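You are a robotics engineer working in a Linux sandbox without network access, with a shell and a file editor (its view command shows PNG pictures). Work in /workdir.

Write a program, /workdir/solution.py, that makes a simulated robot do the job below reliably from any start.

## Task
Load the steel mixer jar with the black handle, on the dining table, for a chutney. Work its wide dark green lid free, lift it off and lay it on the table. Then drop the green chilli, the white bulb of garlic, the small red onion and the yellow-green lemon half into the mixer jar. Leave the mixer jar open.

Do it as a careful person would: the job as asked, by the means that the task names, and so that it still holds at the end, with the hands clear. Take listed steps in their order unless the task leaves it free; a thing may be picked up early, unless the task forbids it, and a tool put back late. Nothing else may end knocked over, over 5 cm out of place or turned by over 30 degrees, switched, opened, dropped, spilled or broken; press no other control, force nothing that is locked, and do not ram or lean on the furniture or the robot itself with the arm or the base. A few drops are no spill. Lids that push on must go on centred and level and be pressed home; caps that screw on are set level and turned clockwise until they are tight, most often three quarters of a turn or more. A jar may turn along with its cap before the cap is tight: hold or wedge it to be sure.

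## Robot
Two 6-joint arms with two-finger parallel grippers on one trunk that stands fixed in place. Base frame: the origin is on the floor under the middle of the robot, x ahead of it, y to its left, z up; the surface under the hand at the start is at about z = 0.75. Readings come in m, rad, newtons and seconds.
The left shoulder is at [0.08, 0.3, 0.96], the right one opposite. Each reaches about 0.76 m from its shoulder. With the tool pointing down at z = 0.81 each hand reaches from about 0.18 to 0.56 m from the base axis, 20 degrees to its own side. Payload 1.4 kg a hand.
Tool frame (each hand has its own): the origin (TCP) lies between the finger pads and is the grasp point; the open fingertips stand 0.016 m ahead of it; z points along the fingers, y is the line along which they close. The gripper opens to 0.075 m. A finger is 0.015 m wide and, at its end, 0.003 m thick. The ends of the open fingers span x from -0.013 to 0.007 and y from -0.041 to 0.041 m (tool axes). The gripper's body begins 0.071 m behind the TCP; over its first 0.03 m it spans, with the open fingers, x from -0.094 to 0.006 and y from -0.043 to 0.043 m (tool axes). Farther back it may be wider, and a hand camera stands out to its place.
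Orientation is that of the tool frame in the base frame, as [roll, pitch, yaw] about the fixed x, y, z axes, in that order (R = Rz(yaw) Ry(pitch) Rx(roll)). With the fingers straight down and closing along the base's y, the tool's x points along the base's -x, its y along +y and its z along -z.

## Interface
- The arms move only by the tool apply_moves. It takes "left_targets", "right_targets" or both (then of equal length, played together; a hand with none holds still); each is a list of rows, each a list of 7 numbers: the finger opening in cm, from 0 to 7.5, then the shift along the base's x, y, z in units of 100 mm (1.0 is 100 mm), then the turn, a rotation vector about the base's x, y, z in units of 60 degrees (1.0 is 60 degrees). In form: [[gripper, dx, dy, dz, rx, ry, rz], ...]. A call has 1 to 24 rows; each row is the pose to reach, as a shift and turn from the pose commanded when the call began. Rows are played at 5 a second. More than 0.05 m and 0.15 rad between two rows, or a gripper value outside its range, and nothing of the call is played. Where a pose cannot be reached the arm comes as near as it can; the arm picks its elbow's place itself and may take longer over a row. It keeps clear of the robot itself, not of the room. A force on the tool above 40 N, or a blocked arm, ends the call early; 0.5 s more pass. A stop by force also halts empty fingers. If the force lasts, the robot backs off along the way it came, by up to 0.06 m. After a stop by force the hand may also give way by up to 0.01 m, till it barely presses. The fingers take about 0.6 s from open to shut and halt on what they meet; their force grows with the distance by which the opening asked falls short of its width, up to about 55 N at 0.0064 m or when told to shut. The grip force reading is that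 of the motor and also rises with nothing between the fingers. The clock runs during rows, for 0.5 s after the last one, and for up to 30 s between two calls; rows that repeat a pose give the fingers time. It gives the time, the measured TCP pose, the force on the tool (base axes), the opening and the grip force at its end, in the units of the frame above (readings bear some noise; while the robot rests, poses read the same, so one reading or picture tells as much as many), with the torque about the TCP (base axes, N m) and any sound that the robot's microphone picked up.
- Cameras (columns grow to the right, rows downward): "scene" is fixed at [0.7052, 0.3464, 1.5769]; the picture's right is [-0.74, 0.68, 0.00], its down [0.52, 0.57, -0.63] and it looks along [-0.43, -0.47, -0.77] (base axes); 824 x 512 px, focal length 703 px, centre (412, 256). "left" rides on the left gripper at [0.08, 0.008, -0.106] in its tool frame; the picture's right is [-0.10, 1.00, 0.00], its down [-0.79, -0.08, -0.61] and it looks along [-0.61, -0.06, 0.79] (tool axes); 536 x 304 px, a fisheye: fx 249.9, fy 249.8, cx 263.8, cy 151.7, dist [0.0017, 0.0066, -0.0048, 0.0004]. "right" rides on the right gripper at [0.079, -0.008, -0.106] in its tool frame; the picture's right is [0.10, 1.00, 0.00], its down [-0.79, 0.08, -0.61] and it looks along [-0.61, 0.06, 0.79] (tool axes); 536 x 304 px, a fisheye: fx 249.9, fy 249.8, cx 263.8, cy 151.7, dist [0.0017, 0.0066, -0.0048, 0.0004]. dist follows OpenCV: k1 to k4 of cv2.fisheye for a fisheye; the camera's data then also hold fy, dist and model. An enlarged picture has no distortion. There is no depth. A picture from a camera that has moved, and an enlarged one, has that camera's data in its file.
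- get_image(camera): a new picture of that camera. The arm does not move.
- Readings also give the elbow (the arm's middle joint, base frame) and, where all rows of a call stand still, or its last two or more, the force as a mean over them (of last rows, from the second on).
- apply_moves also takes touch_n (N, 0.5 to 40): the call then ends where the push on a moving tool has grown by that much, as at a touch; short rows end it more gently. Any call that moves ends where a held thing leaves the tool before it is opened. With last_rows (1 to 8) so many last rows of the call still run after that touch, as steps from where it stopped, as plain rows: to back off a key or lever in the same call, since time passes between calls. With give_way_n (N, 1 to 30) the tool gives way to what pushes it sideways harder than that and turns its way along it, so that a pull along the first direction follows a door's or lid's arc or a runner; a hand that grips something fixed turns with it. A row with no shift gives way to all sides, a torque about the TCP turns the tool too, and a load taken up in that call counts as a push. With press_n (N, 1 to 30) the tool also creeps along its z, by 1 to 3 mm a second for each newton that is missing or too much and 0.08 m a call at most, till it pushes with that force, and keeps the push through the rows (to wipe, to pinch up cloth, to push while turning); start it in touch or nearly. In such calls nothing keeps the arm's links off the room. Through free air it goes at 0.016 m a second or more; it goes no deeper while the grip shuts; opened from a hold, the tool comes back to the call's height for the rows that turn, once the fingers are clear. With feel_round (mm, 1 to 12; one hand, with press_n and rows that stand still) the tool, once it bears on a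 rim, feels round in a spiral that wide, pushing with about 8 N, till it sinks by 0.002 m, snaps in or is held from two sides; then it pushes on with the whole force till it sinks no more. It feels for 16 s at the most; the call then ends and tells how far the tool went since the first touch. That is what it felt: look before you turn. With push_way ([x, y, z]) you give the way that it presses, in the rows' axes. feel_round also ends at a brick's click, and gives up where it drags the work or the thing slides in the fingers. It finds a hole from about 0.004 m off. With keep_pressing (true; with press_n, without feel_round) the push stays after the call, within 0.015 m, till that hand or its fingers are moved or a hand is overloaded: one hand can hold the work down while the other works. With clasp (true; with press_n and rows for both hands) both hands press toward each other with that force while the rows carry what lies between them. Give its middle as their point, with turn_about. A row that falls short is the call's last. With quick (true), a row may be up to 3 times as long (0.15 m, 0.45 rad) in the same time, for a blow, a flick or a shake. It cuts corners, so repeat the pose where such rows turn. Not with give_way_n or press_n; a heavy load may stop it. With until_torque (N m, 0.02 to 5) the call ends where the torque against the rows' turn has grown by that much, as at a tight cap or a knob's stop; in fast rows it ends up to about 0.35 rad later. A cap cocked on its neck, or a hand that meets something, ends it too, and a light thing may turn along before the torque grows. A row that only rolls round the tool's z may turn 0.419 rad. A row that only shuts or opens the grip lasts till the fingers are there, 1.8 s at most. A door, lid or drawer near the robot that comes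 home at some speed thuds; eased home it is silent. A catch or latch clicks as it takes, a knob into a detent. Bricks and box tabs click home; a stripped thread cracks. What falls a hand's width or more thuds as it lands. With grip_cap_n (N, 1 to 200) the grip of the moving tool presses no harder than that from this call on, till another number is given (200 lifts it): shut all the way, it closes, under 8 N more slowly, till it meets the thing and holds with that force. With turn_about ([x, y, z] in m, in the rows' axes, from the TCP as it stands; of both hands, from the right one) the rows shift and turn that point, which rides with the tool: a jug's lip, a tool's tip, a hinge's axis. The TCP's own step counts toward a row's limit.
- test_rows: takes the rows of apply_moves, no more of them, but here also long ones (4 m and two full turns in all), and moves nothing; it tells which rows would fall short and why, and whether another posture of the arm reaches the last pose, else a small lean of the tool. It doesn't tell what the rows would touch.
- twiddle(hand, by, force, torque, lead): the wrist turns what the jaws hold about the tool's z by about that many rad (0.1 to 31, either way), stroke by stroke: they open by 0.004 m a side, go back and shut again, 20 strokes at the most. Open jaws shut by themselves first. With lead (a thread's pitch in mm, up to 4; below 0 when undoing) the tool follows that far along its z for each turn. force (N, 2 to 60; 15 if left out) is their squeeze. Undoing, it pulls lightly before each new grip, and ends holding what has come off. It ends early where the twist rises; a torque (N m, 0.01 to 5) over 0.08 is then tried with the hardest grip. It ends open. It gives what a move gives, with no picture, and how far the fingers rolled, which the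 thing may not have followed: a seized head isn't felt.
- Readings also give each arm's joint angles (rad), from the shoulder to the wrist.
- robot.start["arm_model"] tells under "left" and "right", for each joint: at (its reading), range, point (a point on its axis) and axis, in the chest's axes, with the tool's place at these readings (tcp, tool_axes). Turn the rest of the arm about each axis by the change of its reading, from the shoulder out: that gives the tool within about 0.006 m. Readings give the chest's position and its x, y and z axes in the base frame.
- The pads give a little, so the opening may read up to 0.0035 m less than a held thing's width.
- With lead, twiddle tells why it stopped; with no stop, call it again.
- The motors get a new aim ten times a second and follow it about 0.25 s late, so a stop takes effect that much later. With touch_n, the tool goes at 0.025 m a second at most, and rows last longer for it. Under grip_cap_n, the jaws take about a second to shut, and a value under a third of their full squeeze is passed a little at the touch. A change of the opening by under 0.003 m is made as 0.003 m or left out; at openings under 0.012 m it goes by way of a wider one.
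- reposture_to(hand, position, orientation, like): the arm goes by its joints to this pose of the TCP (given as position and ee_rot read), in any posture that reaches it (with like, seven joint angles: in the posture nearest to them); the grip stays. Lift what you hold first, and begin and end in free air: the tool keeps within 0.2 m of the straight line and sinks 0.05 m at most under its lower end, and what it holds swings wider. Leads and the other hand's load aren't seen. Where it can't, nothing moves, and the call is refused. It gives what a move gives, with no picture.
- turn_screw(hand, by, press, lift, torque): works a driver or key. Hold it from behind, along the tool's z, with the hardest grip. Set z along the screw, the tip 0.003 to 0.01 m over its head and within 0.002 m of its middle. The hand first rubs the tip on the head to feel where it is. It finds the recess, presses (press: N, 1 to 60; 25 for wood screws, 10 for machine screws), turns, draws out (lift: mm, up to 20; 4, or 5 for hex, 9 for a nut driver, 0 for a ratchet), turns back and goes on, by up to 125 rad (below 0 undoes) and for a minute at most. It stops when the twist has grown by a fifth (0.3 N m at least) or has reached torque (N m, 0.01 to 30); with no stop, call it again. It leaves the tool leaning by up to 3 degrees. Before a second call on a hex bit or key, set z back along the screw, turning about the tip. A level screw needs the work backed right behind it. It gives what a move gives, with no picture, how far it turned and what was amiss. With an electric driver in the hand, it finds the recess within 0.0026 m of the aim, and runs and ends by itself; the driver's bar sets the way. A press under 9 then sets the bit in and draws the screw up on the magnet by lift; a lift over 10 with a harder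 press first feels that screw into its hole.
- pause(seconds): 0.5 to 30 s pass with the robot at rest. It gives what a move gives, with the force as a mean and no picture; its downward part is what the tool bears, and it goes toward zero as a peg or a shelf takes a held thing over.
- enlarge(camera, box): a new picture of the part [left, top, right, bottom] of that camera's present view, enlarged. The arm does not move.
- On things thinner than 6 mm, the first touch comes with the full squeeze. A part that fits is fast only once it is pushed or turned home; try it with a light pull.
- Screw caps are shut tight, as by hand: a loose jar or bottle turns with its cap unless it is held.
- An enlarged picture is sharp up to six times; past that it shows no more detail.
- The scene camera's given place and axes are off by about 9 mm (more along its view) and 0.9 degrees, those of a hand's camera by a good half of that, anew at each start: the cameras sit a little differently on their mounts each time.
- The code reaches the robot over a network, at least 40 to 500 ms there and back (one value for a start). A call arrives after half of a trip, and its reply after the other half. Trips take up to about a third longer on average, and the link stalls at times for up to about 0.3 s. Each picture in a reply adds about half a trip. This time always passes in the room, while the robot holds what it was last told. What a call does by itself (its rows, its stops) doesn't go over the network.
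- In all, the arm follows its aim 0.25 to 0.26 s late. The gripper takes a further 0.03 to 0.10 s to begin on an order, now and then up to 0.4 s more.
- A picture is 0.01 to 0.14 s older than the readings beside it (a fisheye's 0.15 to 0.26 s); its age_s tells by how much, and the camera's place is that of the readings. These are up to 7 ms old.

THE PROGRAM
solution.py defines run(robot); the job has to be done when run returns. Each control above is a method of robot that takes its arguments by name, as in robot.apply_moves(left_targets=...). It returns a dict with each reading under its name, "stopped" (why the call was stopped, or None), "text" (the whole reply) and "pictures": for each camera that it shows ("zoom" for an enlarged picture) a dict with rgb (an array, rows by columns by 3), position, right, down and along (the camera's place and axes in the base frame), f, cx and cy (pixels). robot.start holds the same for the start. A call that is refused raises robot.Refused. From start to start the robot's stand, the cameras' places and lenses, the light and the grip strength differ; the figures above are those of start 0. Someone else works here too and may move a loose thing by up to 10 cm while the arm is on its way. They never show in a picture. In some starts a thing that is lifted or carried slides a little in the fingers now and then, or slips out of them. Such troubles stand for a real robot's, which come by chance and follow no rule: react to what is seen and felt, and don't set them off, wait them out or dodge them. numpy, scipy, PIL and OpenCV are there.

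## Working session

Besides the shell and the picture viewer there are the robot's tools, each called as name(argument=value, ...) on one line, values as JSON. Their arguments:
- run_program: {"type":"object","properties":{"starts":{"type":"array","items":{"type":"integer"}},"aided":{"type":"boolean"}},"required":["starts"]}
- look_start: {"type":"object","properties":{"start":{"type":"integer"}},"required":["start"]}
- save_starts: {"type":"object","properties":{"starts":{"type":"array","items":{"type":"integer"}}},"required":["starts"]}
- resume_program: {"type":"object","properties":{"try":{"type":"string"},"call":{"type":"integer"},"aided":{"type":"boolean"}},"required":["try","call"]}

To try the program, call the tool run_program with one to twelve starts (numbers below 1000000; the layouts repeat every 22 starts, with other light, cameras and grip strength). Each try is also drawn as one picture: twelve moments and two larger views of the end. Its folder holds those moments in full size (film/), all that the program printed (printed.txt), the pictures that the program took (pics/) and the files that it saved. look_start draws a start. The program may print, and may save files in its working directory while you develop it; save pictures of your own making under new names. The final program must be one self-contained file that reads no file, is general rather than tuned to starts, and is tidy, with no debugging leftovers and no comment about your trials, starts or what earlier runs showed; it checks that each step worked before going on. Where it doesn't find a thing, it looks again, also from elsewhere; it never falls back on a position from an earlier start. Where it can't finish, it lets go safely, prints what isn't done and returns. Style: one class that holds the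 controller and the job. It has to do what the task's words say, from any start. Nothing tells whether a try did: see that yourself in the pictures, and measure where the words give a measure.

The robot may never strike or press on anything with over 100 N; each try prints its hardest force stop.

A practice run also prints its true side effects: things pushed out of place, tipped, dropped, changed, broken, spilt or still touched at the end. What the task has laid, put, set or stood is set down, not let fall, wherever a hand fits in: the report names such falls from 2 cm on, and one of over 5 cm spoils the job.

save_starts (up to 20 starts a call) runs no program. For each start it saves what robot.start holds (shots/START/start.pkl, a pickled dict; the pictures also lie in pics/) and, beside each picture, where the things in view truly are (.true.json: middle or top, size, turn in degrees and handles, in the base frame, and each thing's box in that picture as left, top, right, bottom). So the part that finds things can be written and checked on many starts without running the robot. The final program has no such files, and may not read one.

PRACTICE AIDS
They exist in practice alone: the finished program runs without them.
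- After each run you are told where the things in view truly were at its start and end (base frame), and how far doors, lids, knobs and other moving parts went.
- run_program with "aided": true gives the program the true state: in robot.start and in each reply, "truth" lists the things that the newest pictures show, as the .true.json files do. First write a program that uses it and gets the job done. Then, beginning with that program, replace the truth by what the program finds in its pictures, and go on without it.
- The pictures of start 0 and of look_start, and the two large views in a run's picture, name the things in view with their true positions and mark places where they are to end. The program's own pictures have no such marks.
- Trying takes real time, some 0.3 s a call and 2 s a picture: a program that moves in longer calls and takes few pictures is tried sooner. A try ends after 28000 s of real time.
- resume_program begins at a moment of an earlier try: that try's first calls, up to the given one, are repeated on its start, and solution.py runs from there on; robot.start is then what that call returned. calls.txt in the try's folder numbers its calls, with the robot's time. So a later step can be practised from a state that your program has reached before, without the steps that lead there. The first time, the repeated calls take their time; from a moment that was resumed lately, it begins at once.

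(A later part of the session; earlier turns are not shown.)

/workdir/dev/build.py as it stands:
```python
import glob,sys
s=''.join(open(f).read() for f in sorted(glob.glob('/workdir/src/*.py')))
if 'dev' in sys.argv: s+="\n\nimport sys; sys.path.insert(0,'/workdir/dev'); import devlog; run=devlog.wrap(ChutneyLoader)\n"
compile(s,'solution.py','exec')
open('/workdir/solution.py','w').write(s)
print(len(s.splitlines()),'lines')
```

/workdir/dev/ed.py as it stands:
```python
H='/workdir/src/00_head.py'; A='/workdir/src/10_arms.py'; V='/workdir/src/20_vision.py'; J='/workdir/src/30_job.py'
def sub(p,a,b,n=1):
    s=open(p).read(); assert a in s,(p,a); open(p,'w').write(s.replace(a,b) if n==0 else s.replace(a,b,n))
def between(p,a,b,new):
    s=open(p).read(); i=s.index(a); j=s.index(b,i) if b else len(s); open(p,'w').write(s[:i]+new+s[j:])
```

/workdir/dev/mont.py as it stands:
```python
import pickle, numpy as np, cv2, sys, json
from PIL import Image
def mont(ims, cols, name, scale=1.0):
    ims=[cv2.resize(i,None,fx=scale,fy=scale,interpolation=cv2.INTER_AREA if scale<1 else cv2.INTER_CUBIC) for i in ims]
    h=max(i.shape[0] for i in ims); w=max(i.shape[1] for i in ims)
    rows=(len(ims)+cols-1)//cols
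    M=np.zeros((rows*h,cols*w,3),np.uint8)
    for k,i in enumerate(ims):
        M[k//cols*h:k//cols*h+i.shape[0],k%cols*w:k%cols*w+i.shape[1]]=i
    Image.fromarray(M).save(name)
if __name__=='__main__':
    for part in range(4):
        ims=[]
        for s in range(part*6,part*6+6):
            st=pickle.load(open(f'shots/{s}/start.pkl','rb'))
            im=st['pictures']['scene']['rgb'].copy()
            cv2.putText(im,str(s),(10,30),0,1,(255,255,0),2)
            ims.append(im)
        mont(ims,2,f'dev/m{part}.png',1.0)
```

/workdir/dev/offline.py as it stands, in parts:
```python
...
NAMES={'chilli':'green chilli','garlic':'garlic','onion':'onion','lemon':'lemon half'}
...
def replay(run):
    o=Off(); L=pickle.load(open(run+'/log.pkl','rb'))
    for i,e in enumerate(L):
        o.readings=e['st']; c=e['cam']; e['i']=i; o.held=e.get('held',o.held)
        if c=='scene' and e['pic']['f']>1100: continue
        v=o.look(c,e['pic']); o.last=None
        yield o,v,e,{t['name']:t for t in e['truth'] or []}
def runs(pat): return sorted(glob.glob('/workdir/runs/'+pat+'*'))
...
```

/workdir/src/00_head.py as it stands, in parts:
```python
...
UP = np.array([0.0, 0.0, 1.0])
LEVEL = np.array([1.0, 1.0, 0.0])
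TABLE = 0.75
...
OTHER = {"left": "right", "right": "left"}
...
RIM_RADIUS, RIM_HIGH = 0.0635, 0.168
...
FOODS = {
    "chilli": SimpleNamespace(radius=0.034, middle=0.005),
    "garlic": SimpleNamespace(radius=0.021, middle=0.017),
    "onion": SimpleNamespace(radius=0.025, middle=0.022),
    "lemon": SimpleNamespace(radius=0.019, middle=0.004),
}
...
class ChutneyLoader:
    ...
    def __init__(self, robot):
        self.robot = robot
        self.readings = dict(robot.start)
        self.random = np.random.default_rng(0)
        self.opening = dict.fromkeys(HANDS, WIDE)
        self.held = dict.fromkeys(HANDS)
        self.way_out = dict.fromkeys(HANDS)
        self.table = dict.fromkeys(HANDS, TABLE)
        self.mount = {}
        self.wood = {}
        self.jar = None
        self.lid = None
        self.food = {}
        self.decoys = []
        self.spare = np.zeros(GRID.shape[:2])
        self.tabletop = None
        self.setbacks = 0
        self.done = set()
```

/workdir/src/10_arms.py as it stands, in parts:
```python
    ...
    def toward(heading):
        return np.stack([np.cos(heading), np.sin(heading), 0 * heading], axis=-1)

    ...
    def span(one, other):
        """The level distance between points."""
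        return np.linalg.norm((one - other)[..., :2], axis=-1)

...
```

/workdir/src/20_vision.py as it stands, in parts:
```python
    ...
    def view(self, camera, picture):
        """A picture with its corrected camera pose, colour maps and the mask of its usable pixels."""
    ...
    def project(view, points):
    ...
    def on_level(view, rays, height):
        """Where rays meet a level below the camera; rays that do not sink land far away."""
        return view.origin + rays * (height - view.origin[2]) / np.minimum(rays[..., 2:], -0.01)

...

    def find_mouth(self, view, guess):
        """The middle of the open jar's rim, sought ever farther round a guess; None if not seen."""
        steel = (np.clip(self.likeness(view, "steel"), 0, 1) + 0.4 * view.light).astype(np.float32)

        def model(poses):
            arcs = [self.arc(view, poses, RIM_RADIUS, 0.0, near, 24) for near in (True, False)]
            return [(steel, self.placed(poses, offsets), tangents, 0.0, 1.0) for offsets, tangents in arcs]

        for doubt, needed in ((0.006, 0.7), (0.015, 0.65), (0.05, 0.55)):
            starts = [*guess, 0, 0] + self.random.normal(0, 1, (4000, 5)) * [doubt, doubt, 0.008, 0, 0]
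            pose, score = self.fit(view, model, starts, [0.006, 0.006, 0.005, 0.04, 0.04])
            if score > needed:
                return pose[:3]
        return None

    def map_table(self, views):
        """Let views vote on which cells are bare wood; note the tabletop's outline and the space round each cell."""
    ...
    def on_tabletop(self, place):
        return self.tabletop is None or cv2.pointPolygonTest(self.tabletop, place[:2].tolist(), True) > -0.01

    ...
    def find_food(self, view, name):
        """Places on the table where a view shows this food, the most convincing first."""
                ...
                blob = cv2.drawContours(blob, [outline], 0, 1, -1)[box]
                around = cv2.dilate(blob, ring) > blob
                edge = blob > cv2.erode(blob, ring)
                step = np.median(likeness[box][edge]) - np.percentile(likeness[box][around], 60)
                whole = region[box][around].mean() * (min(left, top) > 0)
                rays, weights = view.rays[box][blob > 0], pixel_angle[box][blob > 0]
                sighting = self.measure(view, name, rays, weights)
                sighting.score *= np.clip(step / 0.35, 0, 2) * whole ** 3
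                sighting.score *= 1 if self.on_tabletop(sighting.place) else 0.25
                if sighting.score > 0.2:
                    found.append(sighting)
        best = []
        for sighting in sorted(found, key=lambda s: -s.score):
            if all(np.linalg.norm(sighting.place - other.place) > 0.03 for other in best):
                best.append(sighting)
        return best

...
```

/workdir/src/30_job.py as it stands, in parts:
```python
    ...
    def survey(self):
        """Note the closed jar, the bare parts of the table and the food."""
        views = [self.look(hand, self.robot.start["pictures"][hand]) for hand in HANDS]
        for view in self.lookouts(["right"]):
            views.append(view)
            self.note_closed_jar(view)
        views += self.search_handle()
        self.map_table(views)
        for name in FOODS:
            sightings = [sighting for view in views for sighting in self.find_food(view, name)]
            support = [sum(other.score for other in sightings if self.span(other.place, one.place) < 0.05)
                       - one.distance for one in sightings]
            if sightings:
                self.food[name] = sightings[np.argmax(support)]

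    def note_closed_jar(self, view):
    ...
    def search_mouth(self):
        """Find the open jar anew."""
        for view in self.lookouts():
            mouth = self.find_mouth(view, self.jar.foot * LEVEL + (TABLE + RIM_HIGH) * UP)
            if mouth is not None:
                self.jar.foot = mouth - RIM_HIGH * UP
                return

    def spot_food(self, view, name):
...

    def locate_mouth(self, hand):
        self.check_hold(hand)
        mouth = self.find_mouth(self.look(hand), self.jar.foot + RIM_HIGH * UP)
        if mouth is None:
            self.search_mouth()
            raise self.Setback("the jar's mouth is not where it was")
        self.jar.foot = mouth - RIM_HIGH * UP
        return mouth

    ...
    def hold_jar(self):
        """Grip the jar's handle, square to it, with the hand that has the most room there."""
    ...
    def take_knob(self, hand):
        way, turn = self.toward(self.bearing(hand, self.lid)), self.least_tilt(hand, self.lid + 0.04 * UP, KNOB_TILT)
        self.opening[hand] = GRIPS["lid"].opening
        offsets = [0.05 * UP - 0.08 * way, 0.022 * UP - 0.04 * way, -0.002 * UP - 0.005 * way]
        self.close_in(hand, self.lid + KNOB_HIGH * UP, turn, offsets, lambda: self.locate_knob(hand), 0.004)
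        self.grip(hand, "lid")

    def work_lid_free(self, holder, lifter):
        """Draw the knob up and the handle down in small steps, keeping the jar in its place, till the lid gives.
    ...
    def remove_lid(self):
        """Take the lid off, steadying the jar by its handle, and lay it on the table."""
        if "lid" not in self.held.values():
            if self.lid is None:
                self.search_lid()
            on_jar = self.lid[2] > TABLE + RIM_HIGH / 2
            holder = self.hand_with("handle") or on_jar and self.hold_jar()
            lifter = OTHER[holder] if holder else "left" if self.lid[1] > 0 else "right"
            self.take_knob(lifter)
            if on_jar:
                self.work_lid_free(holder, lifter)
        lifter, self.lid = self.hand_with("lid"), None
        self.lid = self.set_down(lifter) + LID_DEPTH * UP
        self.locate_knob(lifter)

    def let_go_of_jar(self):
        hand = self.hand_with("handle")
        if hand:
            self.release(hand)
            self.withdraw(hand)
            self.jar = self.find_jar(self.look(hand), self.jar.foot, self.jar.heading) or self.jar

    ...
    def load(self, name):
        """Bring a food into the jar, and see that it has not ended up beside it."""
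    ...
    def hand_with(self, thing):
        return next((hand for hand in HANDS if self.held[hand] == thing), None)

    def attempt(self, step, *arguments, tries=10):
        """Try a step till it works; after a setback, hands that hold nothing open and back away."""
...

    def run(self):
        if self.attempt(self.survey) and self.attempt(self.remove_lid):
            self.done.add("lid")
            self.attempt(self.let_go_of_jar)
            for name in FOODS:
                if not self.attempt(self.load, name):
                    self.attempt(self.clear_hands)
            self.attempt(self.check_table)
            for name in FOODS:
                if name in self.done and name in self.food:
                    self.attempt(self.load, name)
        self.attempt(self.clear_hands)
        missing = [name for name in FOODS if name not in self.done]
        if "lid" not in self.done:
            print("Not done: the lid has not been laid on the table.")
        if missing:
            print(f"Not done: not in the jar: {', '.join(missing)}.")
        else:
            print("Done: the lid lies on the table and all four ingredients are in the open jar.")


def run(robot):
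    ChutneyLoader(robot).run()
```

```bash
cd /workdir; python - <<'E'
import pickle,numpy as np
M=pickle.load(open('runs/015_start13/moves.pkl','rb'))
np.set_printoptions(precision=2,suppress=True,linewidth=200)
for n,who,k,r in M:
    if n in(80,81,84,85):
        print(n,who,r['left_position'],r['left_ee_rot'],r['left_joint angles']); print(r['text'][:330])
        if n>83: print(np.array(k['left_targets'])[::2])
E
```

```text
80 let_go_of_jar.release [0.4764, 0.1209, 0.8358] [3.133, 0.804, 1.498] [0.211, 0.702, 0.0, 1.541, 0.745, 0.778, -1.365]
clock: 109.1
left_position: [0.4764, 0.1209, 0.8358]
left_ee_rot: [3.133, 0.804, 1.498]
left_ft_force: [0.5, 0.8, 0.0]
left_mean force: [0.3, -0.05, -0.65]
left_moment: [-0.07, -0.04, -0.03]
left_gripper_width: 0.0502
left_grip_force: 0.1
left_joint angles: [0.211, 0.702, 0.0, 1.541, 0.745, 0.778, -1.365]
left_elbow: [0.246, 0.2
81 let_go_of_jar.withdraw [0.4757, 0.2281, 0.8789] [-3.114, 0.752, 1.534] [-0.021, 0.679, 0.0, 1.379, 1.176, 0.822, -1.677]
clock: 111.2
left_position: [0.4757, 0.2281, 0.8789]
left_ee_rot: [-3.114, 0.752, 1.534]
left_ft_force: [0.5, 0.3, -2.4]
left_moment: [-0.09, -0.01, 0.06]
left_gripper_width: 0.0502
left_grip_force: 0.1
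left_joint angles: [-0.021, 0.679, 0.0, 1.379, 1.176, 0.822, -1.677]
left_elbow: [0.246, 0.3041, 1.1659]
right_position: [0.567
84 load.pick.close_in.travel [0.3311, 0.1818, 0.8912] [-3.086, 0.064, -2.073] [0.293, 0.113, 0.0, 2.056, 0.902, 1.621, 1.36]
clock: 121.5
left_position: [0.3311, 0.1818, 0.8912]
left_ee_rot: [-3.086, 0.064, -2.073]
left_ft_force: [-2.8, 1.2, -1.7]
left_moment: [0.07, -0.05, -0.09]
left_gripper_width: 0.0502
left_grip_force: 0.1
left_joint angles: [0.293, 0.113, 0.0, 2.056, 0.902, 1.621, 1.36]
left_elbow: [0.1077, 0.286, 1.222]
right_position: [0.3037,
[[ 5.   -0.13 -0.04  0.01  0.03  0.02  0.1 ]
 [ 5.   -0.4  -0.13  0.02  0.1   0.05  0.31]
 [ 5.   -0.66 -0.22  0.03  0.16  0.09  0.51]
 [ 5.   -0.93 -0.31  0.04  0.23  0.12  0.72]
 [ 5.   -1.2  -0.39  0.05  0.29  0.16  0.93]
 [ 5.   -1.46 -0.48  0.06  0.36  0.2   1.13]
 [ 5.   -1.46 -0.48  0.06  0.34  0.29  1.34]
 [ 5.   -1.46 -0.48  0.06  0.33  0.39  1.54]
 [ 5.   -1.46 -0.48  0.06  0.3   0.49  1.74]
 [ 5.   -1.46 -0.48  0.06  0.27  0.59  1.94]
 [ 5.   -1.46 -0.48  0.06  0.24  0.7   2.14]
 [ 5.   -1.46 -0.48  0.06  0.2   0.81  2.33]]
85 load.pick.close_in.travel [0.3348, 0.1811, 0.893] [-3.138, -0.002, -1.62] [0.264, 0.113, 0.0, 2.059, 0.965, 1.569, 1.785]
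clock: 123.2
left_position: [0.3348, 0.1811, 0.893]
left_ee_rot: [-3.138, -0.002, -1.62]
left_ft_force: [0.3, -0.8, -0.2]
left_moment: [0.04, -0.08, -0.05]
left_gripper_width: 0.0502
left_grip_force: 0.1
left_joint angles: [0.264, 0.113, 0.0, 2.059, 0.965, 1.569, 1.785]
left_elbow: [0.108, 0.2871, 1.2221]
right_position: [0.3036
[[ 5.    0.    0.    0.   -0.01  0.02  0.11]
 [ 5.    0.    0.    0.   -0.04  0.06  0.33]
 [ 5.    0.    0.    0.   -0.05  0.08  0.44]]
```

```bash
cd /workdir/dev; cat t_fp3.py; cat t_fp.py
```

```text
from offline import *
from multiprocessing import Pool
def feat(o,v,s):
    u=o.project(v,s.place).round().astype(int); r=max(2,int(0.6*s.radius/s.distance*v.focal[0])); b=np.s_[max(u[1]-r,0):u[1]+r,max(u[0]-r,0):u[0]+r]
    return np.array([np.median(v.light[b]),np.median(v.red[b]),np.median(v.red[b]+v.blue[b])])
def one(run):
    out=[]; known={}
    for o,v,e,T in replay(run):
        known.update(T)
        if 'mixer jar' in known:
            t=known['mixer jar']; yaw=np.radians(t['yaw']); J=np.array(t['centre'])-0.027*o.toward(yaw); J[2]=0.75
            o.jar=SimpleNamespace(foot=J+[*np.random.default_rng(e['i']).normal(0,0.012,2),0],heading=yaw)
        if not any(k in e['tag'] for k in('lookouts','face_jar','start','locate_food')): continue
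        if e['i']>80: break
        for n in ['garlic']:
            if n in e['held'].values(): continue
            c=np.array(known.get(NAMES[n],{'centre':[9,9,9]})['centre']); ontable=c[2]<0.78 and np.linalg.norm((c-J)[:2])>0.06
            f=o.find_food(v,n); hit=False; close='locate_food' in e['tag'] and np.linalg.norm((c-o.pose(e['cam'])[0])[:2])<0.07
            for s in f:
                err=np.linalg.norm((s.place-c)[:2]); ok=bool(err<0.07 and ontable); hit|=ok
                out.append((run[-6:],e['i'],e['cam'],n,ok,s.score,s.distance,s.place,err,o.project(v,s.place),close,feat(o,v,s)))
            if ontable and not hit and NAMES[n] in T: out.append((run[-6:],e['i'],e['cam'],n,None,0,np.linalg.norm(c-v.origin),c,0,o.project(v,c),close))
    return out
if __name__=='__main__':
    R=sum(Pool(2).map(one,runs(sys.argv[1])),[]); pickle.dump(R,open('/tmp/fp.pkl','wb'))
from offline import *
from multiprocessing import Pool
def one(run):
    out=[]; known={}
    for o,v,e,T in replay(run):
        known.update(T)
        if 'mixer jar' in known:
            t=known['mixer jar']; yaw=np.radians(t['yaw']); J=np.array(t['centre'])-0.027*o.toward(yaw); J[2]=0.75
            o.jar=SimpleNamespace(foot=J+[*np.random.default_rng(e['i']).normal(0,0.012,2),0],heading=yaw)
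        if not any(k in e['tag'] for k in('lookouts','face_jar','start','locate_food')): continue
        if e['i']>80: break
        for n in FOODS:
            if n in e['held'].values(): continue
            c=np.array(known.get(NAMES[n],{'centre':[9,9,9]})['centre']); ontable=c[2]<0.78 and np.linalg.norm((c-J)[:2])>0.06
            f=o.find_food(v,n); hit=False; close='locate_food' in e['tag'] and np.linalg.norm((c-o.pose(e['cam'])[0])[:2])<0.07
            for s in f:
                err=np.linalg.norm((s.place-c)[:2]); ok=bool(err<0.07 and ontable); hit|=ok
                out.append((run[-6:],e['i'],e['cam'],n,ok,s.score,s.distance,s.place,err,o.project(v,s.place),close))
            if ontable and not hit and NAMES[n] in T: out.append((run[-6:],e['i'],e['cam'],n,None,0,np.linalg.norm(c-v.origin),c,0,o.project(v,c),close))
    return out
if __name__=='__main__':
    R=sum(Pool(2).map(one,runs(sys.argv[1])),[]); pickle.dump(R,open('/tmp/fp.pkl','wb'))
    for n in FOODS:
      for close in(True,False):
        tp=[r for r in R if r[3]==n and r[4] and r[10]==close]; print(n,'close' if close else 'far',len(tp),'score pct',np.percentile([r[5] for r in tp],[0,5,25,50])*100,'missed',sum(r[3]==n and r[4] is None and r[10]==close for r in R))
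      print('  FP',sorted([(round(float(r[5]),2),r[0],r[1],r[2]) for r in R if r[3]==n and r[4] is False])[::-1][:8])
```

```bash
cd /workdir/dev; cat > t_fp4.py <<'E'
from offline import *
from multiprocessing import Pool
def feat(o,v,s):
    u=o.project(v,s.place).round().astype(int); r=max(2,int(0.6*s.radius/s.distance*v.focal[0])); b=np.s_[max(u[1]-r,0):u[1]+r,max(u[0]-r,0):u[0]+r]
    return float(np.median(v.light[b]))
def one(run):
    out=[]; known={}; views=[]
    for o,v,e,T in replay(run):
        known.update(T)
        if 'mixer jar' in known:
            t=known['mixer jar']; yaw=np.radians(t['yaw']); J=np.array(t['centre'])-0.027*o.toward(yaw); J[2]=0.75
            o.jar=SimpleNamespace(foot=J+[*np.random.default_rng(e['i']).normal(0,0.008,2),0],heading=yaw)
        if e['tag']=='start' or 'survey' in e['tag']: views.append(v); continue
        if o.tabletop is None: o.map_table(views)
        if not any(k in e['tag'] for k in('lookouts','face_jar','locate_food')): continue
        if e['i']>80: break
        for n in FOODS:
            if n in e['held'].values(): continue
            c=np.array(known.get(NAMES[n],{'centre':[9,9,9]})['centre']); ontable=c[2]<0.78 and np.linalg.norm((c-J)[:2])>0.06
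            f=o.find_food(v,n); close='locate_food' in e['tag']
            for s in f:
                err=np.linalg.norm((s.place-c)[:2]); ok=bool(err<0.07 and ontable)
                out.append(dict(run=run[-11:],i=e['i'],cam=e['cam'],n=n,ok=ok,score=s.score,d=s.distance,place=s.place,close=close,light=feat(o,v,s),inside=cv2.pointPolygonTest(o.tabletop,s.place[:2].tolist(),True)))
    return out
if __name__=='__main__':
    R=sum(Pool(3).map(one,runs('015_')+runs('009_')),[]); pickle.dump(R,open('/tmp/fp4.pkl','wb'))
E
nproc; time python t_fp4.py; python - <<'E'
import pickle,numpy as np
np.set_printoptions(precision=2,suppress=True,linewidth=200)
R=pickle.load(open('/tmp/fp4.pkl','rb'))
for n in('chilli','garlic','onion','lemon'):
    T=[r for r in R if r['n']==n and r['ok']]
    print(n,'true',len(T),'inside min',round(min(r['inside'] for r in T),3))
    for lo,hi in((0,.17),(.17,.21),(.21,.27),(.27,.5),(.5,2)):
        t=[r for r in T if lo<r['d']<hi]
        if t: print('   d',lo,hi,len(t),'light',np.percentile([r['light'] for r in t],[0,10,50]),'score',np.percentile([r['score'] for r in t],[0,10,50]))
    F=sorted([r for r in R if r['n']==n and not r['ok'] and r['score']>0.35],key=lambda r:-r['score'])
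    print('  FP',len(F),'lookout',sum(not r['close'] for r in F))
    for r in [r for r in F if not r['close']][:9]: print('    ',r['run'],r['i'],r['cam'],round(r['score'],2),'d',round(r['d'],2),r['place'][:2],'L',round(r['light'],2),'in',round(r['inside'],3))
E
```

```text
2
chilli true 52 inside min 0.081
   d 0 0.17 25 light [-1.23 -1.08 -0.58] score [0.33 0.7  1.49]
   d 0.17 0.21 12 light [-0.93 -0.7  -0.35] score [0.8  1.25 1.57]
   d 0.21 0.27 13 light [-0.54 -0.47 -0.22] score [0.94 1.39 1.58]
   d 0.5 2 2 light [0.14 0.14 0.15] score [1.47 1.51 1.69]
  FP 4 lookout 1
     015_start13 59 right 0.35 d 0.52 [0.61 0.08] L -0.18 in 0.307
garlic true 66 inside min 0.069
   d 0 0.17 24 light [-0.31 -0.18 -0.02] score [1.13 1.23 1.35]
   d 0.17 0.21 10 light [-0.14 -0.09  0.01] score [1.19 1.28 1.49]
   d 0.21 0.27 12 light [0.04 0.08 0.19] score [0.76 1.06 1.24]
   d 0.27 0.5 19 light [0.45 0.47 0.55] score [0.53 0.71 1.4 ]
   d 0.5 2 1 light [0.79 0.79 0.79] score [0.44 0.44 0.44]
  FP 33 lookout 16
     015_start13 57 left 1.23 d 0.42 [0.59 0.33] L 0.16 in 0.057
     015_start13 64 left 1.19 d 0.45 [0.52 0.31] L 0.13 in 0.071
     015_start13 70 left 1.1 d 0.45 [0.52 0.31] L 0.16 in 0.072
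     015_start11 57 left 1.09 d 0.48 [0.55 0.32] L 0.02 in 0.002
     015_start13 56 left 1.08 d 0.45 [0.52 0.31] L 0.08 in 0.072
     015_start13 74 left 1.05 d 0.46 [0.52 0.31] L 0.24 in 0.07
     015_start11 51 left 0.98 d 0.48 [0.55 0.32] L -0.07 in 0.003
     015_start18 52 left 0.88 d 0.46 [0.55 0.31] L -0.02 in 0.008
     015_start18 58 left 0.81 d 0.47 [0.55 0.31] L -0.0 in 0.008
onion true 78 inside min 0.053
   d 0 0.17 33 light [-0.65 -0.36  0.03] score [0.66 1.35 1.61]
   d 0.17 0.21 12 light [-0.43 -0.26  0.04] score [1.27 1.44 1.63]
   d 0.21 0.27 12 light [-0.23 -0.22  0.08] score [1.28 1.34 1.49]
   d 0.27 0.5 20 light [-0.05 -0.03  0.12] score [0.36 0.8  1.4 ]
   d 0.5 2 1 light [0.54 0.54 0.54] score [1.92 1.92 1.92]
  FP 0 lookout 0
lemon true 115 inside min -0.007
   d 0 0.17 28 light [-1.   -0.85 -0.64] score [1.02 1.31 1.41]
   d 0.17 0.21 26 light [-0.77 -0.64 -0.27] score [0.44 0.77 1.73]
   d 0.21 0.27 26 light [-0.62 -0.51 -0.24] score [0.31 0.65 1.95]
   d 0.27 0.5 23 light [-0.02 -0.    0.12] score [0.49 1.6  1.91]
   d 0.5 2 12 light [-0.18 -0.09  0.13] score [0.53 1.12 1.89]
  FP 0 lookout 0
real	0m39.164s
user	1m13.369s
sys	0m2.296s
```

```bash
cd /workdir/dev; python - <<'E'
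from ed import *
sub(J,'''            support = [sum(other.score for other in sightings if self.span(other.place, one.place) < 0.05)
                       - one.distance for one in sightings]
            if sightings:
                self.food[name] = sightings[np.argmax(support)]
''','''            groups = [[other for other in sightings if self.span(other.place, one.place) < 0.06] for one in sightings]
            group = max(groups, key=lambda group: sum(one.score for one in group), default=None)
            if group:
                self.food[name] = max(group, key=lambda one: one.score)
                self.food[name].place = np.median([one.place for one in group], axis=0)
''')
sub(V,'''                sighting.score *= 1 if self.on_tabletop(sighting.place) else 0.25
''','''                sighting.score *= 1 if self.on_tabletop(sighting.place) else 0.25
                if name == "garlic":
                    # It is brighter than anything else that is pale, except in the shade of a hand close by.
                    dimmest = np.interp(sighting.distance, (0.2, 0.35), (-0.8, 0.15))
                    sighting.score *= np.clip((np.median(view.light[box][blob > 0]) - dimmest) / 0.2, 0, 1)
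''')
between(V,'    def find_mouth(','        steel = ','''    def find_mouth(self, view, guess, wide=False):
        """The middle of the open jar's rim, sought ever farther round a guess; None if not seen."""
''')
sub(V,"for doubt, needed in ((0.006, 0.7), (0.015, 0.65), (0.05, 0.55)):","for doubt, needed in ((0.05, 0.55),) if wide else ((0.006, 0.7), (0.015, 0.65)):")
sub(V,"The middle of the open jar's rim, sought ever farther round a guess; None if not seen.","The middle of the open jar's rim, sought near a guess or wide around it; None if not seen.")
sub(J,"self.jar.foot * LEVEL + (TABLE + RIM_HIGH) * UP)","self.jar.foot * LEVEL + (TABLE + RIM_HIGH) * UP, wide=True)")
E
cat > t_m4.py <<'E'
from offline import *
from multiprocessing import Pool
def one(run):
    out=[]; known={}; rng=np.random.default_rng(1); opened=False
    for o,v,e,T in replay(run):
        known.update(T); opened|='let_go_of_jar' in e['tag']
        if not opened or e['i']>62: continue
        t=known['mixer jar']; yaw=np.radians(t['yaw']); J=np.array(t['centre'])-0.027*o.toward(yaw); J[2]=0.75+RIM_HIGH
        if 'locate_mouth' in e['tag']:
            m0=o.find_mouth(v,J); s0=o.last[0][1]
            out.append((run[-8:],e['i'],'near0',e['cam'],None if m0 is None else np.linalg.norm((m0-J)[:2]),s0))
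            for d in(0.03,0.09):
                m=o.find_mouth(v,J+d*o.toward(np.float64(rng.uniform(0,7))))
                out.append((run[-8:],e['i'],f'near{d}',e['cam'],None if m is None else np.linalg.norm((m-J)[:2]),o.last[0][1]))
        elif 'lookouts' in e['tag']:
            for k in range(3 if e['cam']=='scene' else 1):
                m=o.find_mouth(v,J+0.1*o.toward(np.float64(rng.uniform(0,7))),True)
                out.append((run[-8:],e['i'],'wide'+('S' if e['cam']=='scene' else 'H'),e['cam'],None if m is None else np.linalg.norm((m-J)[:2]),o.last[0][1]))
    return out
if __name__=='__main__':
    R=sum(Pool(2).map(one,runs('015_')+runs('009_')),[]); pickle.dump(R,open('/tmp/m4.pkl','wb'))
    for k in sorted({r[2] for r in R}):
        r=[x for x in R if x[2]==k]; ok=[x for x in r if x[4] is not None and x[4]<0.04]; bad=[x for x in r if x[4] is not None and x[4]>=0.04]; no=[x for x in r if x[4] is None]
        print(k,len(r),'ok',len(ok),'score',np.percentile([x[5]*100 for x in ok],[0,10,50]) if ok else '','none',len(no),'bad',[(x[0],x[1],round(x[4],2),round(x[5],2)) for x in bad][:8])
E
time python t_m4.py
```

```text
near0 90 ok 90 score [68.9 75.1 80.3] none 0 bad []
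near0.03 90 ok 90 score [69.2 75.1 80. ] none 0 bad []
near0.09 90 ok 11 score [70.2 74.5 80.3] none 78 bad [('_start12', 39, np.float64(0.11), np.float64(0.78))]
wideH 60 ok 17 score [56.3 63.9 69.8] none 27 bad [('_start11', 52, np.float64(0.11), np.float64(0.69)), ('_start11', 58, np.float64(0.1), np.float64(0.71)), ('_start13', 56, np.float64(0.14), np.float64(0.69)), ('_start15', 48, np.float64(0.11), np.float64(0.76)), ('_start18', 52, np.float64(0.18), np.float64(0.64)), ('_start18', 59, np.float64(0.11), np.float64(0.69)), ('9_start0', 51, np.float64(0.12), np.float64(0.77)), ('_start10', 47, np.float64(0.07), np.float64(0.68))]
wideS 63 ok 53 score [72.5 83.2 94.4] none 0 bad [('_start15', 46, np.float64(0.04), np.float64(0.83)), ('9_start8', 47, np.float64(0.05), np.float64(0.95)), ('9_start8', 47, np.float64(0.05), np.float64(0.95)), ('9_start8', 47, np.float64(0.05), np.float64(0.95)), ('9_start8', 53, np.float64(0.05), np.float64(0.95)), ('9_start8', 53, np.float64(0.05), np.float64(0.96)), ('9_start8', 53, np.float64(0.05), np.float64(0.95)), ('9_start8', 57, np.float64(0.05), np.float64(0.95))]
real	1m15.066s
user	2m13.997s
sys	0m0.766s
```

```bash
cd /workdir/dev; python - <<'E'
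from ed import *
sub(V,"((0.05, 0.55),) if wide","((0.05, 0.65),) if wide")
sub(J,"""            if mouth is not None:
                self.jar.foot = mouth - RIM_HIGH * UP
                return
""","""            if mouth is not None:
                self.jar.foot = self.on_level(view, mouth - view.origin, TABLE + RIM_HIGH) - RIM_HIGH * UP
                return
""")
E
cat > t_m5.py <<'E'
from offline import *
for run in runs('015_')+runs('009_'):
    known={}; opened=False
    for o,v,e,T in replay(run):
        known.update(T); opened|='let_go_of_jar' in e['tag']
        if not opened or e['cam']!='scene': continue
        t=known['mixer jar']; yaw=np.radians(t['yaw']); J=np.array(t['centre'])-0.027*o.toward(yaw); J[2]=0.75+RIM_HIGH
        m=o.find_mouth(v,J+[0.07,-0.07,0],True)
        print(run[-8:],(m-J)*1000,(o.on_level(v,m-v.origin,J[2])-J)*1000); break
E
python t_m5.py
```

```text
_start11 [37.1  8.7 15.8] [27.2 -1.9  0. ]
_start12 [  3.3 -19.5  36.8] [-21.8  -8.    0. ]
_start13 [ 6.4 23.8 34.3] [-11.7  -1.1   0. ]
_start15 [42.9 -8.3 47.2] [ 16.6 -10.7   0. ]
_start18 [26.7 10.5 31. ] [10.9 -2.8  0. ]
5_start3 [ 2.3 -6.8 36. ] [-16.7 -13.9   0. ]
9_start0 [ 2.   8.3 35.8] [-8.5 -7.   0. ]
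_start10 [-29.1 -11.1  16.6] [-16.5  -2.9   0. ]
9_start7 [27.9 18.7 28. ] [6.1 9.5 0. ]
9_start8 [46.4 11.2 41.2] [18.9  6.5  0. ]
9_start9 [ 11.9 -10.3  12. ] [  0.7 -13.5   0. ]
```

```bash
cd /workdir/dev; python - <<'E'
from ed import *
import re
s=open(J).read()
s=re.sub(r'\n +print\("pull".*','',s); s=re.sub(r'\n +print\(name, "miss".*','',s); open(J,'w').write(s)
between(J,'            on_jar = self.lid[2] > TABLE + RIM_HIGH / 2\n','        lifter, self.lid = self.hand_with','''            self.jar_open = self.lid[2] < TABLE + RIM_HIGH / 2
            if self.jar_open:
                self.let_go_of_jar()
                self.take_knob("left" if self.lid[1] > 0 else "right")
            else:
                holder = self.hand_with("handle") or self.hold_jar()
                self.take_knob(OTHER[holder])
                self.work_lid_free(holder, OTHER[holder])
                self.jar_open = True
''')
sub(H,"        self.lid = None\n","        self.jar_open = False\n        self.lid = None\n")
between(J,'    def run(self):','def run(robot):','''    def load_all(self):
        """Load every food that is not in the jar yet, or has been seen outside it since."""
        for name in FOODS:
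            if (name not in self.done or name in self.food) and not self.attempt(self.load, name):
                self.attempt(self.clear_hands)

    def run(self):
        if self.attempt(self.survey) and self.attempt(self.remove_lid):
            self.done.add("lid")
        self.attempt(self.clear_hands if "lid" not in self.done else self.let_go_of_jar)
        if self.jar_open:
            self.load_all()
            self.attempt(self.check_table)
            self.load_all()
        if not self.attempt(self.clear_hands):
            print("Not done: the hands are not clear.")
        for name in ("lid", *FOODS):
            if name not in self.done or name in self.food:
                print(f"Not done: the {name} is not {'laid on the table' if name == 'lid' else 'in the jar'}.")
        if len(self.done - set(self.food)) > len(FOODS):
            print("Done: the lid lies on the table and all four ingredients are in the open jar.")


''')
E
cd /workdir; python dev/build.py dev; awk 'length>120{print FILENAME": "FNR}' src/*.py
```

```text
1047 lines
```

run_program(starts=[14,16,17,19,20,21,22,23,24,25,26,27], aided=true)

```text
start 14: the program ran to its end; ended at 233 s after 140 calls; force stops 0; side effects: none; picture: runs/016_start14/film.png
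truly, at the start (base frame, m): mixer jar middle [0.52, 0.047, 0.834], turned 90.0 degrees; green chilli middle [0.36, 0.141, 0.755], turned -90.0 degrees; garlic middle [0.36, -0.12, 0.769], turned -90.0 degrees; onion middle [0.34, 0.01, 0.773], turned -90.0 degrees; lemon half middle [0.33, -0.22, 0.76], turned -90.0 degrees; steel plate middle [0.58, -0.34, 0.762], turned 102.0 degrees; steel bowl middle [0.63, -0.39, 0.773], turned 157.0 degrees; mixer jar lid middle [0.52, 0.02, 0.93], turned 90.0 degrees; steel tumbler middle [0.8, -0.45, 0.8], turned -90.0 degrees
truly, at the end (base frame, m): mixer jar middle [0.519, 0.048, 0.834], turned 89.0 degrees; garlic middle [0.519, -0.002, 0.803], turned -65.0 degrees; onion middle [0.515, 0.041, 0.813], turned -95.0 degrees; steel plate middle [0.58, -0.34, 0.762], turned 102.0 degrees; steel bowl middle [0.63, -0.39, 0.773], turned 157.0 degrees
truly, parts that move: spice mill drawer slides from 0 (shut) to 70 (open) mm: 0 at the start, 0 to 0 on the way, 0 at the end; spice mill crank turns from 0 (shut) to 360 (open) degrees: 0 at the start, 0 to 0 on the way, 0 at the end
Done: the lid lies on the table and all four ingredients are in the open jar.

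start 16: the program ran to its end; ended at 255 s after 150 calls; force stops 0; side effects: none; picture: runs/016_start16/film.png
truly, at the start (base frame, m): mixer jar middle [0.47, 0.047, 0.834], turned 90.0 degrees; green chilli middle [0.31, 0.141, 0.755], turned -90.0 degrees; garlic middle [0.31, -0.12, 0.769], turned -90.0 degrees; onion middle [0.29, 0.01, 0.773], turned -90.0 degrees; lemon half middle [0.28, -0.22, 0.76], turned -90.0 degrees; steel plate middle [0.53, -0.34, 0.762], turned 102.0 degrees; steel bowl middle [0.58, -0.39, 0.773], turned 157.0 degrees; mixer jar lid middle [0.47, 0.02, 0.93], turned 90.0 degrees; steel tumbler middle [0.75, -0.45, 0.8], turned -90.0 degrees; jar lid middle [0.79, -0.16, 0.811], turned -99.0 degrees; plastic jar middle [0.79, -0.16, 0.783], turned -99.0 degrees
truly, at the end (base frame, m): mixer jar middle [0.469, 0.045, 0.834], turned 87.0 degrees; green chilli middle [0.47, 0.013, 0.787], turned -7.0 degrees; garlic middle [0.467, -0.006, 0.802], turned 7.0 degrees; onion middle [0.47, 0.039, 0.805], turned 131.0 degrees; lemon half middle [0.469, 0.018, 0.834], turned -63.0 degrees; steel plate middle [0.53, -0.34, 0.762], turned 102.0 degrees; steel bowl middle [0.58, -0.39, 0.773], turned 157.0 degrees; mixer jar lid middle [0.615, -0.082, 0.771], turned 68.0 degrees
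truly, parts that move: spice mill drawer slides from 0 (shut) to 70 (open) mm: 0 at the start, 0 to 0 on the way, 0 at the end; spice mill crank turns from 0 (shut) to 360 (open) degrees: 0 at the start, 0 to 0 on the way, 0 at the end
Done: the lid lies on the table and all four ingredients are in the open jar.

start 17: the program ran to its end; ended at 223 s after 151 calls; force stops 0; side effects: none; picture: runs/016_start17/film.png
truly, at the start (base frame, m): mixer jar middle [0.52, 0.047, 0.834], turned 90.0 degrees; green chilli middle [0.36, 0.141, 0.755], turned -90.0 degrees; garlic middle [0.36, -0.12, 0.769], turned -90.0 degrees; onion middle [0.34, 0.01, 0.773], turned -90.0 degrees; lemon half middle [0.33, -0.22, 0.76], turned -90.0 degrees; steel plate middle [0.58, -0.34, 0.762], turned 102.0 degrees; steel bowl middle [0.63, -0.39, 0.773], turned 157.0 degrees; mixer jar lid middle [0.52, 0.02, 0.93], turned 90.0 degrees; steel tumbler middle [0.8, -0.45, 0.8], turned -90.0 degrees
truly, at the end (base frame, m): mixer jar middle [0.52, 0.051, 0.834], turned 90.0 degrees; garlic middle [0.498, 0.015, 0.801], turned -55.0 degrees; onion middle [0.541, 0.019, 0.809], turned -130.0 degrees; lemon half middle [0.516, 0.052, 0.804], turned -154.0 degrees; steel plate middle [0.58, -0.34, 0.762], turned 102.0 degrees; steel bowl middle [0.63, -0.39, 0.773], turned 157.0 degrees
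truly, parts that move: spice mill drawer slides from 0 (shut) to 70 (open) mm: 0 at the start, 0 to 0 on the way, 0 at the end; spice mill crank turns from 0 (shut) to 360 (open) degrees: 0 at the start, 0 to 0 on the way, 0 at the end
Setback: the target is not where it was.
Done: the lid lies on the table and all four ingredients are in the open jar.

start 19: the program ran to its end; ended at 215 s after 151 calls; force stops 0; side effects: none; picture: runs/016_start19/film.png
truly, at the start (base frame, m): mixer jar middle [0.52, 0.047, 0.834], turned 90.0 degrees; green chilli middle [0.36, 0.141, 0.755], turned -90.0 degrees; garlic middle [0.36, -0.12, 0.769], turned -90.0 degrees; onion middle [0.34, 0.01, 0.773], turned -90.0 degrees; lemon half middle [0.33, -0.22, 0.76], turned -90.0 degrees; steel plate middle [0.58, -0.34, 0.762], turned 102.0 degrees; steel bowl middle [0.63, -0.39, 0.773], turned 157.0 degrees; mixer jar lid middle [0.52, 0.02, 0.93], turned 90.0 degrees; steel tumbler middle [0.8, -0.45, 0.8], turned -90.0 degrees
truly, at the end (base frame, m): mixer jar middle [0.519, 0.039, 0.834], turned 92.0 degrees; garlic middle [0.515, -0.011, 0.802], turned -43.0 degrees; onion middle [0.519, 0.032, 0.814], turned -102.0 degrees; lemon half middle [0.546, -0.005, 0.814], turned 150.0 degrees; steel plate middle [0.58, -0.34, 0.762], turned 102.0 degrees; steel bowl middle [0.63, -0.39, 0.773], turned 157.0 degrees; mixer jar lid middle [0.643, -0.108, 0.771], turned 72.0 degrees
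truly, parts that move: spice mill drawer slides from 0 (shut) to 70 (open) mm: 0 at the start, 0 to 0 on the way, 0 at the end; spice mill crank turns from 0 (shut) to 360 (open) degrees: 0 at the start, 0 to 0 on the way, 0 at the end
Setback: the target is not where it was.
Done: the lid lies on the table and all four ingredients are in the open jar.

start 20: the program ran to its end; ended at 254 s after 159 calls; force stops 0; side effects: none; picture: runs/016_start20/film.png
truly, at the start (base frame, m): mixer jar middle [0.52, 0.047, 0.834], turned 90.0 degrees; green chilli middle [0.36, 0.141, 0.755], turned -90.0 degrees; garlic middle [0.36, -0.12, 0.769], turned -90.0 degrees; onion middle [0.34, 0.01, 0.773], turned -90.0 degrees; lemon half middle [0.33, -0.22, 0.76], turned -90.0 degrees; steel plate middle [0.58, -0.34, 0.762], turned 102.0 degrees; steel bowl middle [0.63, -0.39, 0.773], turned 157.0 degrees; mixer jar lid middle [0.52, 0.02, 0.93], turned 90.0 degrees; steel tumbler middle [0.8, -0.45, 0.8], turned -90.0 degrees
truly, at the end (base frame, m): mixer jar middle [0.521, 0.048, 0.834], turned 90.0 degrees; garlic middle [0.496, 0.014, 0.802], turned -49.0 degrees; onion middle [0.539, 0.015, 0.817], turned -157.0 degrees; steel plate middle [0.58, -0.34, 0.762], turned 102.0 degrees; steel bowl middle [0.63, -0.39, 0.773], turned 157.0 degrees; mixer jar lid middle [0.645, -0.098, 0.771], turned 67.0 degrees
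truly, parts that move: spice mill drawer slides from 0 (shut) to 70 (open) mm: 0 at the start, 0 to 0 on the way, 0 at the end; spice mill crank turns from 0 (shut) to 360 (open) degrees: 0 at the start, 0 to 0 on the way, 0 at the end
Setback: the target is not where it was.
Setback: the right hand was stopped: stopped in row 5 (right hand): the held thing left the tool; the commanded pose is now the measured one.
Done: the lid lies on the table and all four ingredients are in the open jar.

start 21: the program ran to its end; ended at 234 s after 162 calls; force stops 0; side effects: none; picture: runs/016_start21/film.png
truly, at the start (base frame, m): mixer jar middle [0.52, 0.047, 0.834], turned 90.0 degrees; green chilli middle [0.36, 0.141, 0.755], turned -90.0 degrees; garlic middle [0.36, -0.12, 0.769], turned -90.0 degrees; onion middle [0.34, 0.01, 0.773], turned -90.0 degrees; lemon half middle [0.33, -0.22, 0.76], turned -90.0 degrees; steel plate middle [0.58, -0.34, 0.762], turned 102.0 degrees; steel bowl middle [0.63, -0.39, 0.773], turned 157.0 degrees; mixer jar lid middle [0.52, 0.02, 0.93], turned 90.0 degrees; steel tumbler middle [0.8, -0.45, 0.8], turned -90.0 degrees
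truly, at the end (base frame, m): mixer jar middle [0.52, 0.032, 0.834], turned 91.0 degrees; lemon half middle [0.511, -0.024, 0.812], turned 54.0 degrees; steel plate middle [0.58, -0.34, 0.762], turned 102.0 degrees; steel bowl middle [0.63, -0.39, 0.773], turned 157.0 degrees
truly, parts that move: spice mill drawer slides from 0 (shut) to 70 (open) mm: 0 at the start, 0 to 0 on the way, 0 at the end; spice mill crank turns from 0 (shut) to 360 (open) degrees: 0 at the start, 0 to 0 on the way, 0 at the end
Setback: the target is not where it was.
Setback: the target is not where it was.
Done: the lid lies on the table and all four ingredients are in the open jar.

start 22: the program ran to its end; ended at 290 s after 170 calls; force stops 0; side effects: none; picture: runs/016_start22/film.png
truly, at the start (base frame, m): mixer jar middle [0.52, 0.097, 0.834], turned 90.0 degrees; green chilli middle [0.36, 0.191, 0.755], turned -90.0 degrees; garlic middle [0.36, -0.07, 0.769], turned -90.0 degrees; onion middle [0.34, 0.06, 0.773], turned -90.0 degrees; lemon half middle [0.33, -0.17, 0.76], turned -90.0 degrees; steel plate middle [0.58, -0.29, 0.762], turned 102.0 degrees; mixer jar lid middle [0.52, 0.07, 0.93], turned 90.0 degrees; steel bowl middle [0.63, -0.34, 0.773], turned 157.0 degrees; steel tumbler middle [0.8, -0.4, 0.8], turned -90.0 degrees
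truly, at the end (base frame, m): mixer jar middle [0.52, 0.09, 0.834], turned 89.0 degrees; garlic middle [0.515, 0.039, 0.803], turned 7.0 degrees; onion middle [0.516, 0.081, 0.812], turned -103.0 degrees; lemon half middle [0.514, 0.03, 0.835], turned -48.0 degrees; steel plate middle [0.58, -0.29, 0.762], turned 102.0 degrees; steel bowl middle [0.63, -0.34, 0.773], turned 157.0 degrees
truly, parts that move: spice mill drawer slides from 0 (shut) to 70 (open) mm: 0 at the start, 0 to 0 on the way, 0 at the end; spice mill crank turns from 0 (shut) to 360 (open) degrees: 0 at the start, 0 to 0 on the way, 0 at the end
Setback: the target is not where it was.
Setback: the right hand was stopped: stopped in row 5 (right hand): the held thing left the tool; the commanded pose is now the measured one.
Done: the lid lies on the table and all four ingredients are in the open jar.

start 23: the program ran to its end; ended at 232 s after 151 calls; force stops 0; side effects: none; picture: runs/016_start23/film.png
truly, at the start (base frame, m): mixer jar middle [0.47, 0.047, 0.834], turned 90.0 degrees; green chilli middle [0.31, 0.141, 0.755], turned -90.0 degrees; garlic middle [0.31, -0.12, 0.769], turned -90.0 degrees; onion middle [0.29, 0.01, 0.773], turned -90.0 degrees; lemon half middle [0.28, -0.22, 0.76], turned -90.0 degrees; steel plate middle [0.53, -0.34, 0.762], turned 102.0 degrees; steel bowl middle [0.58, -0.39, 0.773], turned 157.0 degrees; mixer jar lid middle [0.47, 0.02, 0.93], turned 90.0 degrees; steel tumbler middle [0.75, -0.45, 0.8], turned -90.0 degrees; jar lid middle [0.79, -0.16, 0.811], turned -99.0 degrees; plastic jar middle [0.79, -0.16, 0.783], turned -99.0 degrees
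truly, at the end (base frame, m): mixer jar middle [0.47, 0.044, 0.834], turned 90.0 degrees; garlic middle [0.47, -0.007, 0.802], turned -38.0 degrees; onion middle [0.473, 0.037, 0.812], turned -35.0 degrees; lemon half middle [0.499, 0.011, 0.797], turned -163.0 degrees; steel plate middle [0.53, -0.34, 0.762], turned 102.0 degrees; steel bowl middle [0.58, -0.39, 0.773], turned 157.0 degrees; mixer jar lid middle [0.627, -0.083, 0.771], turned 74.0 degrees
truly, parts that move: spice mill drawer slides from 0 (shut) to 70 (open) mm: 0 at the start, 0 to 0 on the way, 0 at the end; spice mill crank turns from 0 (shut) to 360 (open) degrees: 0 at the start, 0 to 0 on the way, 0 at the end
Setback: the target is not where it was.
Done: the lid lies on the table and all four ingredients are in the open jar.

start 24: the program ran to its end; ended at 229 s after 153 calls; force stops 0; side effects: none; picture: runs/016_start24/film.png
truly, at the start (base frame, m): mixer jar middle [0.52, 0.047, 0.834], turned 90.0 degrees; green chilli middle [0.36, 0.141, 0.755], turned -90.0 degrees; garlic middle [0.36, -0.12, 0.769], turned -90.0 degrees; onion middle [0.34, 0.01, 0.773], turned -90.0 degrees; lemon half middle [0.33, -0.22, 0.76], turned -90.0 degrees; steel plate middle [0.58, -0.34, 0.762], turned 102.0 degrees; steel bowl middle [0.63, -0.39, 0.773], turned 157.0 degrees; mixer jar lid middle [0.52, 0.02, 0.93], turned 90.0 degrees; steel tumbler middle [0.8, -0.45, 0.8], turned -90.0 degrees
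truly, at the end (base frame, m): mixer jar middle [0.515, 0.035, 0.834], turned 90.0 degrees; green chilli middle [0.523, 0.021, 0.787], turned -35.0 degrees; garlic middle [0.533, -0.009, 0.802], turned -78.0 degrees; onion middle [0.496, 0.012, 0.808], turned -70.0 degrees; lemon half middle [0.539, 0.026, 0.807], turned -88.0 degrees; steel plate middle [0.58, -0.34, 0.762], turned 102.0 degrees; steel bowl middle [0.63, -0.39, 0.773], turned 157.0 degrees; mixer jar lid middle [0.642, -0.106, 0.771], turned 72.0 degrees
truly, parts that move: spice mill drawer slides from 0 (shut) to 70 (open) mm: 0 at the start, 0 to 0 on the way, 0 at the end; spice mill crank turns from 0 (shut) to 360 (open) degrees: 0 at the start, 0 to 0 on the way, 0 at the end
Setback: the target is not where it was.
Done: the lid lies on the table and all four ingredients are in the open jar.

start 25: the program ran to its end; ended at 313 s after 183 calls; force stops 0; side effects: none; picture: runs/016_start25/film.png
truly, at the start (base frame, m): mixer jar middle [0.52, 0.097, 0.834], turned 90.0 degrees; green chilli middle [0.36, 0.191, 0.755], turned -90.0 degrees; garlic middle [0.36, -0.07, 0.769], turned -90.0 degrees; onion middle [0.34, 0.06, 0.773], turned -90.0 degrees; lemon half middle [0.33, -0.17, 0.76], turned -90.0 degrees; steel plate middle [0.58, -0.29, 0.762], turned 102.0 degrees; steel bowl middle [0.63, -0.34, 0.773], turned 157.0 degrees; mixer jar lid middle [0.52, 0.07, 0.93], turned 90.0 degrees; steel tumbler middle [0.8, -0.4, 0.8], turned -90.0 degrees
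truly, at the end (base frame, m): mixer jar middle [0.529, 0.095, 0.834], turned 96.0 degrees; garlic middle [0.509, 0.059, 0.802], turned -77.0 degrees; lemon half middle [0.52, 0.095, 0.803], turned 65.0 degrees; steel plate middle [0.58, -0.29, 0.762], turned 102.0 degrees; steel bowl middle [0.63, -0.34, 0.773], turned 157.0 degrees
truly, parts that move: spice mill drawer slides from 0 (shut) to 70 (open) mm: 0 at the start, 0 to 0 on the way, 0 at the end; spice mill crank turns from 0 (shut) to 360 (open) degrees: 0 at the start, 0 to 0 on the way, 0 at the end
Setback: the right hand was stopped: stopped in row 5 (right hand): the held thing left the tool; the commanded pose is now the measured one.
Setback: the right hand was stopped: stopped in row 7 (right hand): the held thing left the tool; the commanded pose is now the measured one.
Done: the lid lies on the table and all four ingredients are in the open jar.

start 26: the program ran to its end; ended at 224 s after 169 calls; force stops 0; side effects: none; picture: runs/016_start26/film.png
truly, at the start (base frame, m): mixer jar middle [0.47, 0.047, 0.834], turned 90.0 degrees; green chilli middle [0.31, 0.141, 0.755], turned -90.0 degrees; garlic middle [0.31, -0.12, 0.769], turned -90.0 degrees; onion middle [0.29, 0.01, 0.773], turned -90.0 degrees; lemon half middle [0.28, -0.22, 0.76], turned -90.0 degrees; steel plate middle [0.53, -0.34, 0.762], turned 102.0 degrees; steel bowl middle [0.58, -0.39, 0.773], turned 157.0 degrees; mixer jar lid middle [0.47, 0.02, 0.93], turned 90.0 degrees; steel tumbler middle [0.75, -0.45, 0.8], turned -90.0 degrees; jar lid middle [0.79, -0.16, 0.811], turned -99.0 degrees; plastic jar middle [0.79, -0.16, 0.783], turned -99.0 degrees
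truly, at the end (base frame, m): mixer jar middle [0.468, 0.042, 0.834], turned 89.0 degrees; steel plate middle [0.53, -0.34, 0.762], turned 102.0 degrees; steel bowl middle [0.58, -0.39, 0.773], turned 157.0 degrees
truly, parts that move: spice mill drawer slides from 0 (shut) to 70 (open) mm: 0 at the start, 0 to 0 on the way, 0 at the end; spice mill crank turns from 0 (shut) to 360 (open) degrees: 0 at the start, 0 to 0 on the way, 0 at the end
Setback: the target is not where it was.
Setback: the target is not where it was.
Setback: the right hand was stopped: stopped in row 5 (right hand): the held thing left the tool; the commanded pose is now the measured one.
Setback: the right hand has no hold of the lemon.
Done: the lid lies on the table and all four ingredients are in the open jar.

start 27: the program ran to its end; ended at 231 s after 160 calls; force stops 0; side effects: none; picture: runs/016_start27/film.png
truly, at the start (base frame, m): mixer jar middle [0.52, 0.047, 0.834], turned 90.0 degrees; green chilli middle [0.36, 0.141, 0.755], turned -90.0 degrees; garlic middle [0.36, -0.12, 0.769], turned -90.0 degrees; onion middle [0.34, 0.01, 0.773], turned -90.0 degrees; lemon half middle [0.33, -0.22, 0.76], turned -90.0 degrees; steel plate middle [0.58, -0.34, 0.762], turned 102.0 degrees; steel bowl middle [0.63, -0.39, 0.773], turned 157.0 degrees; mixer jar lid middle [0.52, 0.02, 0.93], turned 90.0 degrees; steel tumbler middle [0.8, -0.45, 0.8], turned -90.0 degrees
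truly, at the end (base frame, m): mixer jar middle [0.518, 0.039, 0.834], turned 87.0 degrees; garlic middle [0.528, -0.01, 0.801], turned -42.0 degrees; onion middle [0.496, 0.019, 0.806], turned -133.0 degrees; lemon half middle [0.541, 0.031, 0.806], turned -118.0 degrees; steel plate middle [0.58, -0.34, 0.762], turned 102.0 degrees; steel bowl middle [0.63, -0.39, 0.773], turned 157.0 degrees
truly, parts that move: spice mill drawer slides from 0 (shut) to 70 (open) mm: 0 at the start, 0 to 0 on the way, 0 at the end; spice mill crank turns from 0 (shut) to 360 (open) degrees: 0 at the start, 0 to 0 on the way, 0 at the end
Setback: the target is not where it was.
Done: the lid lies on the table and all four ingredients are in the open jar.
```

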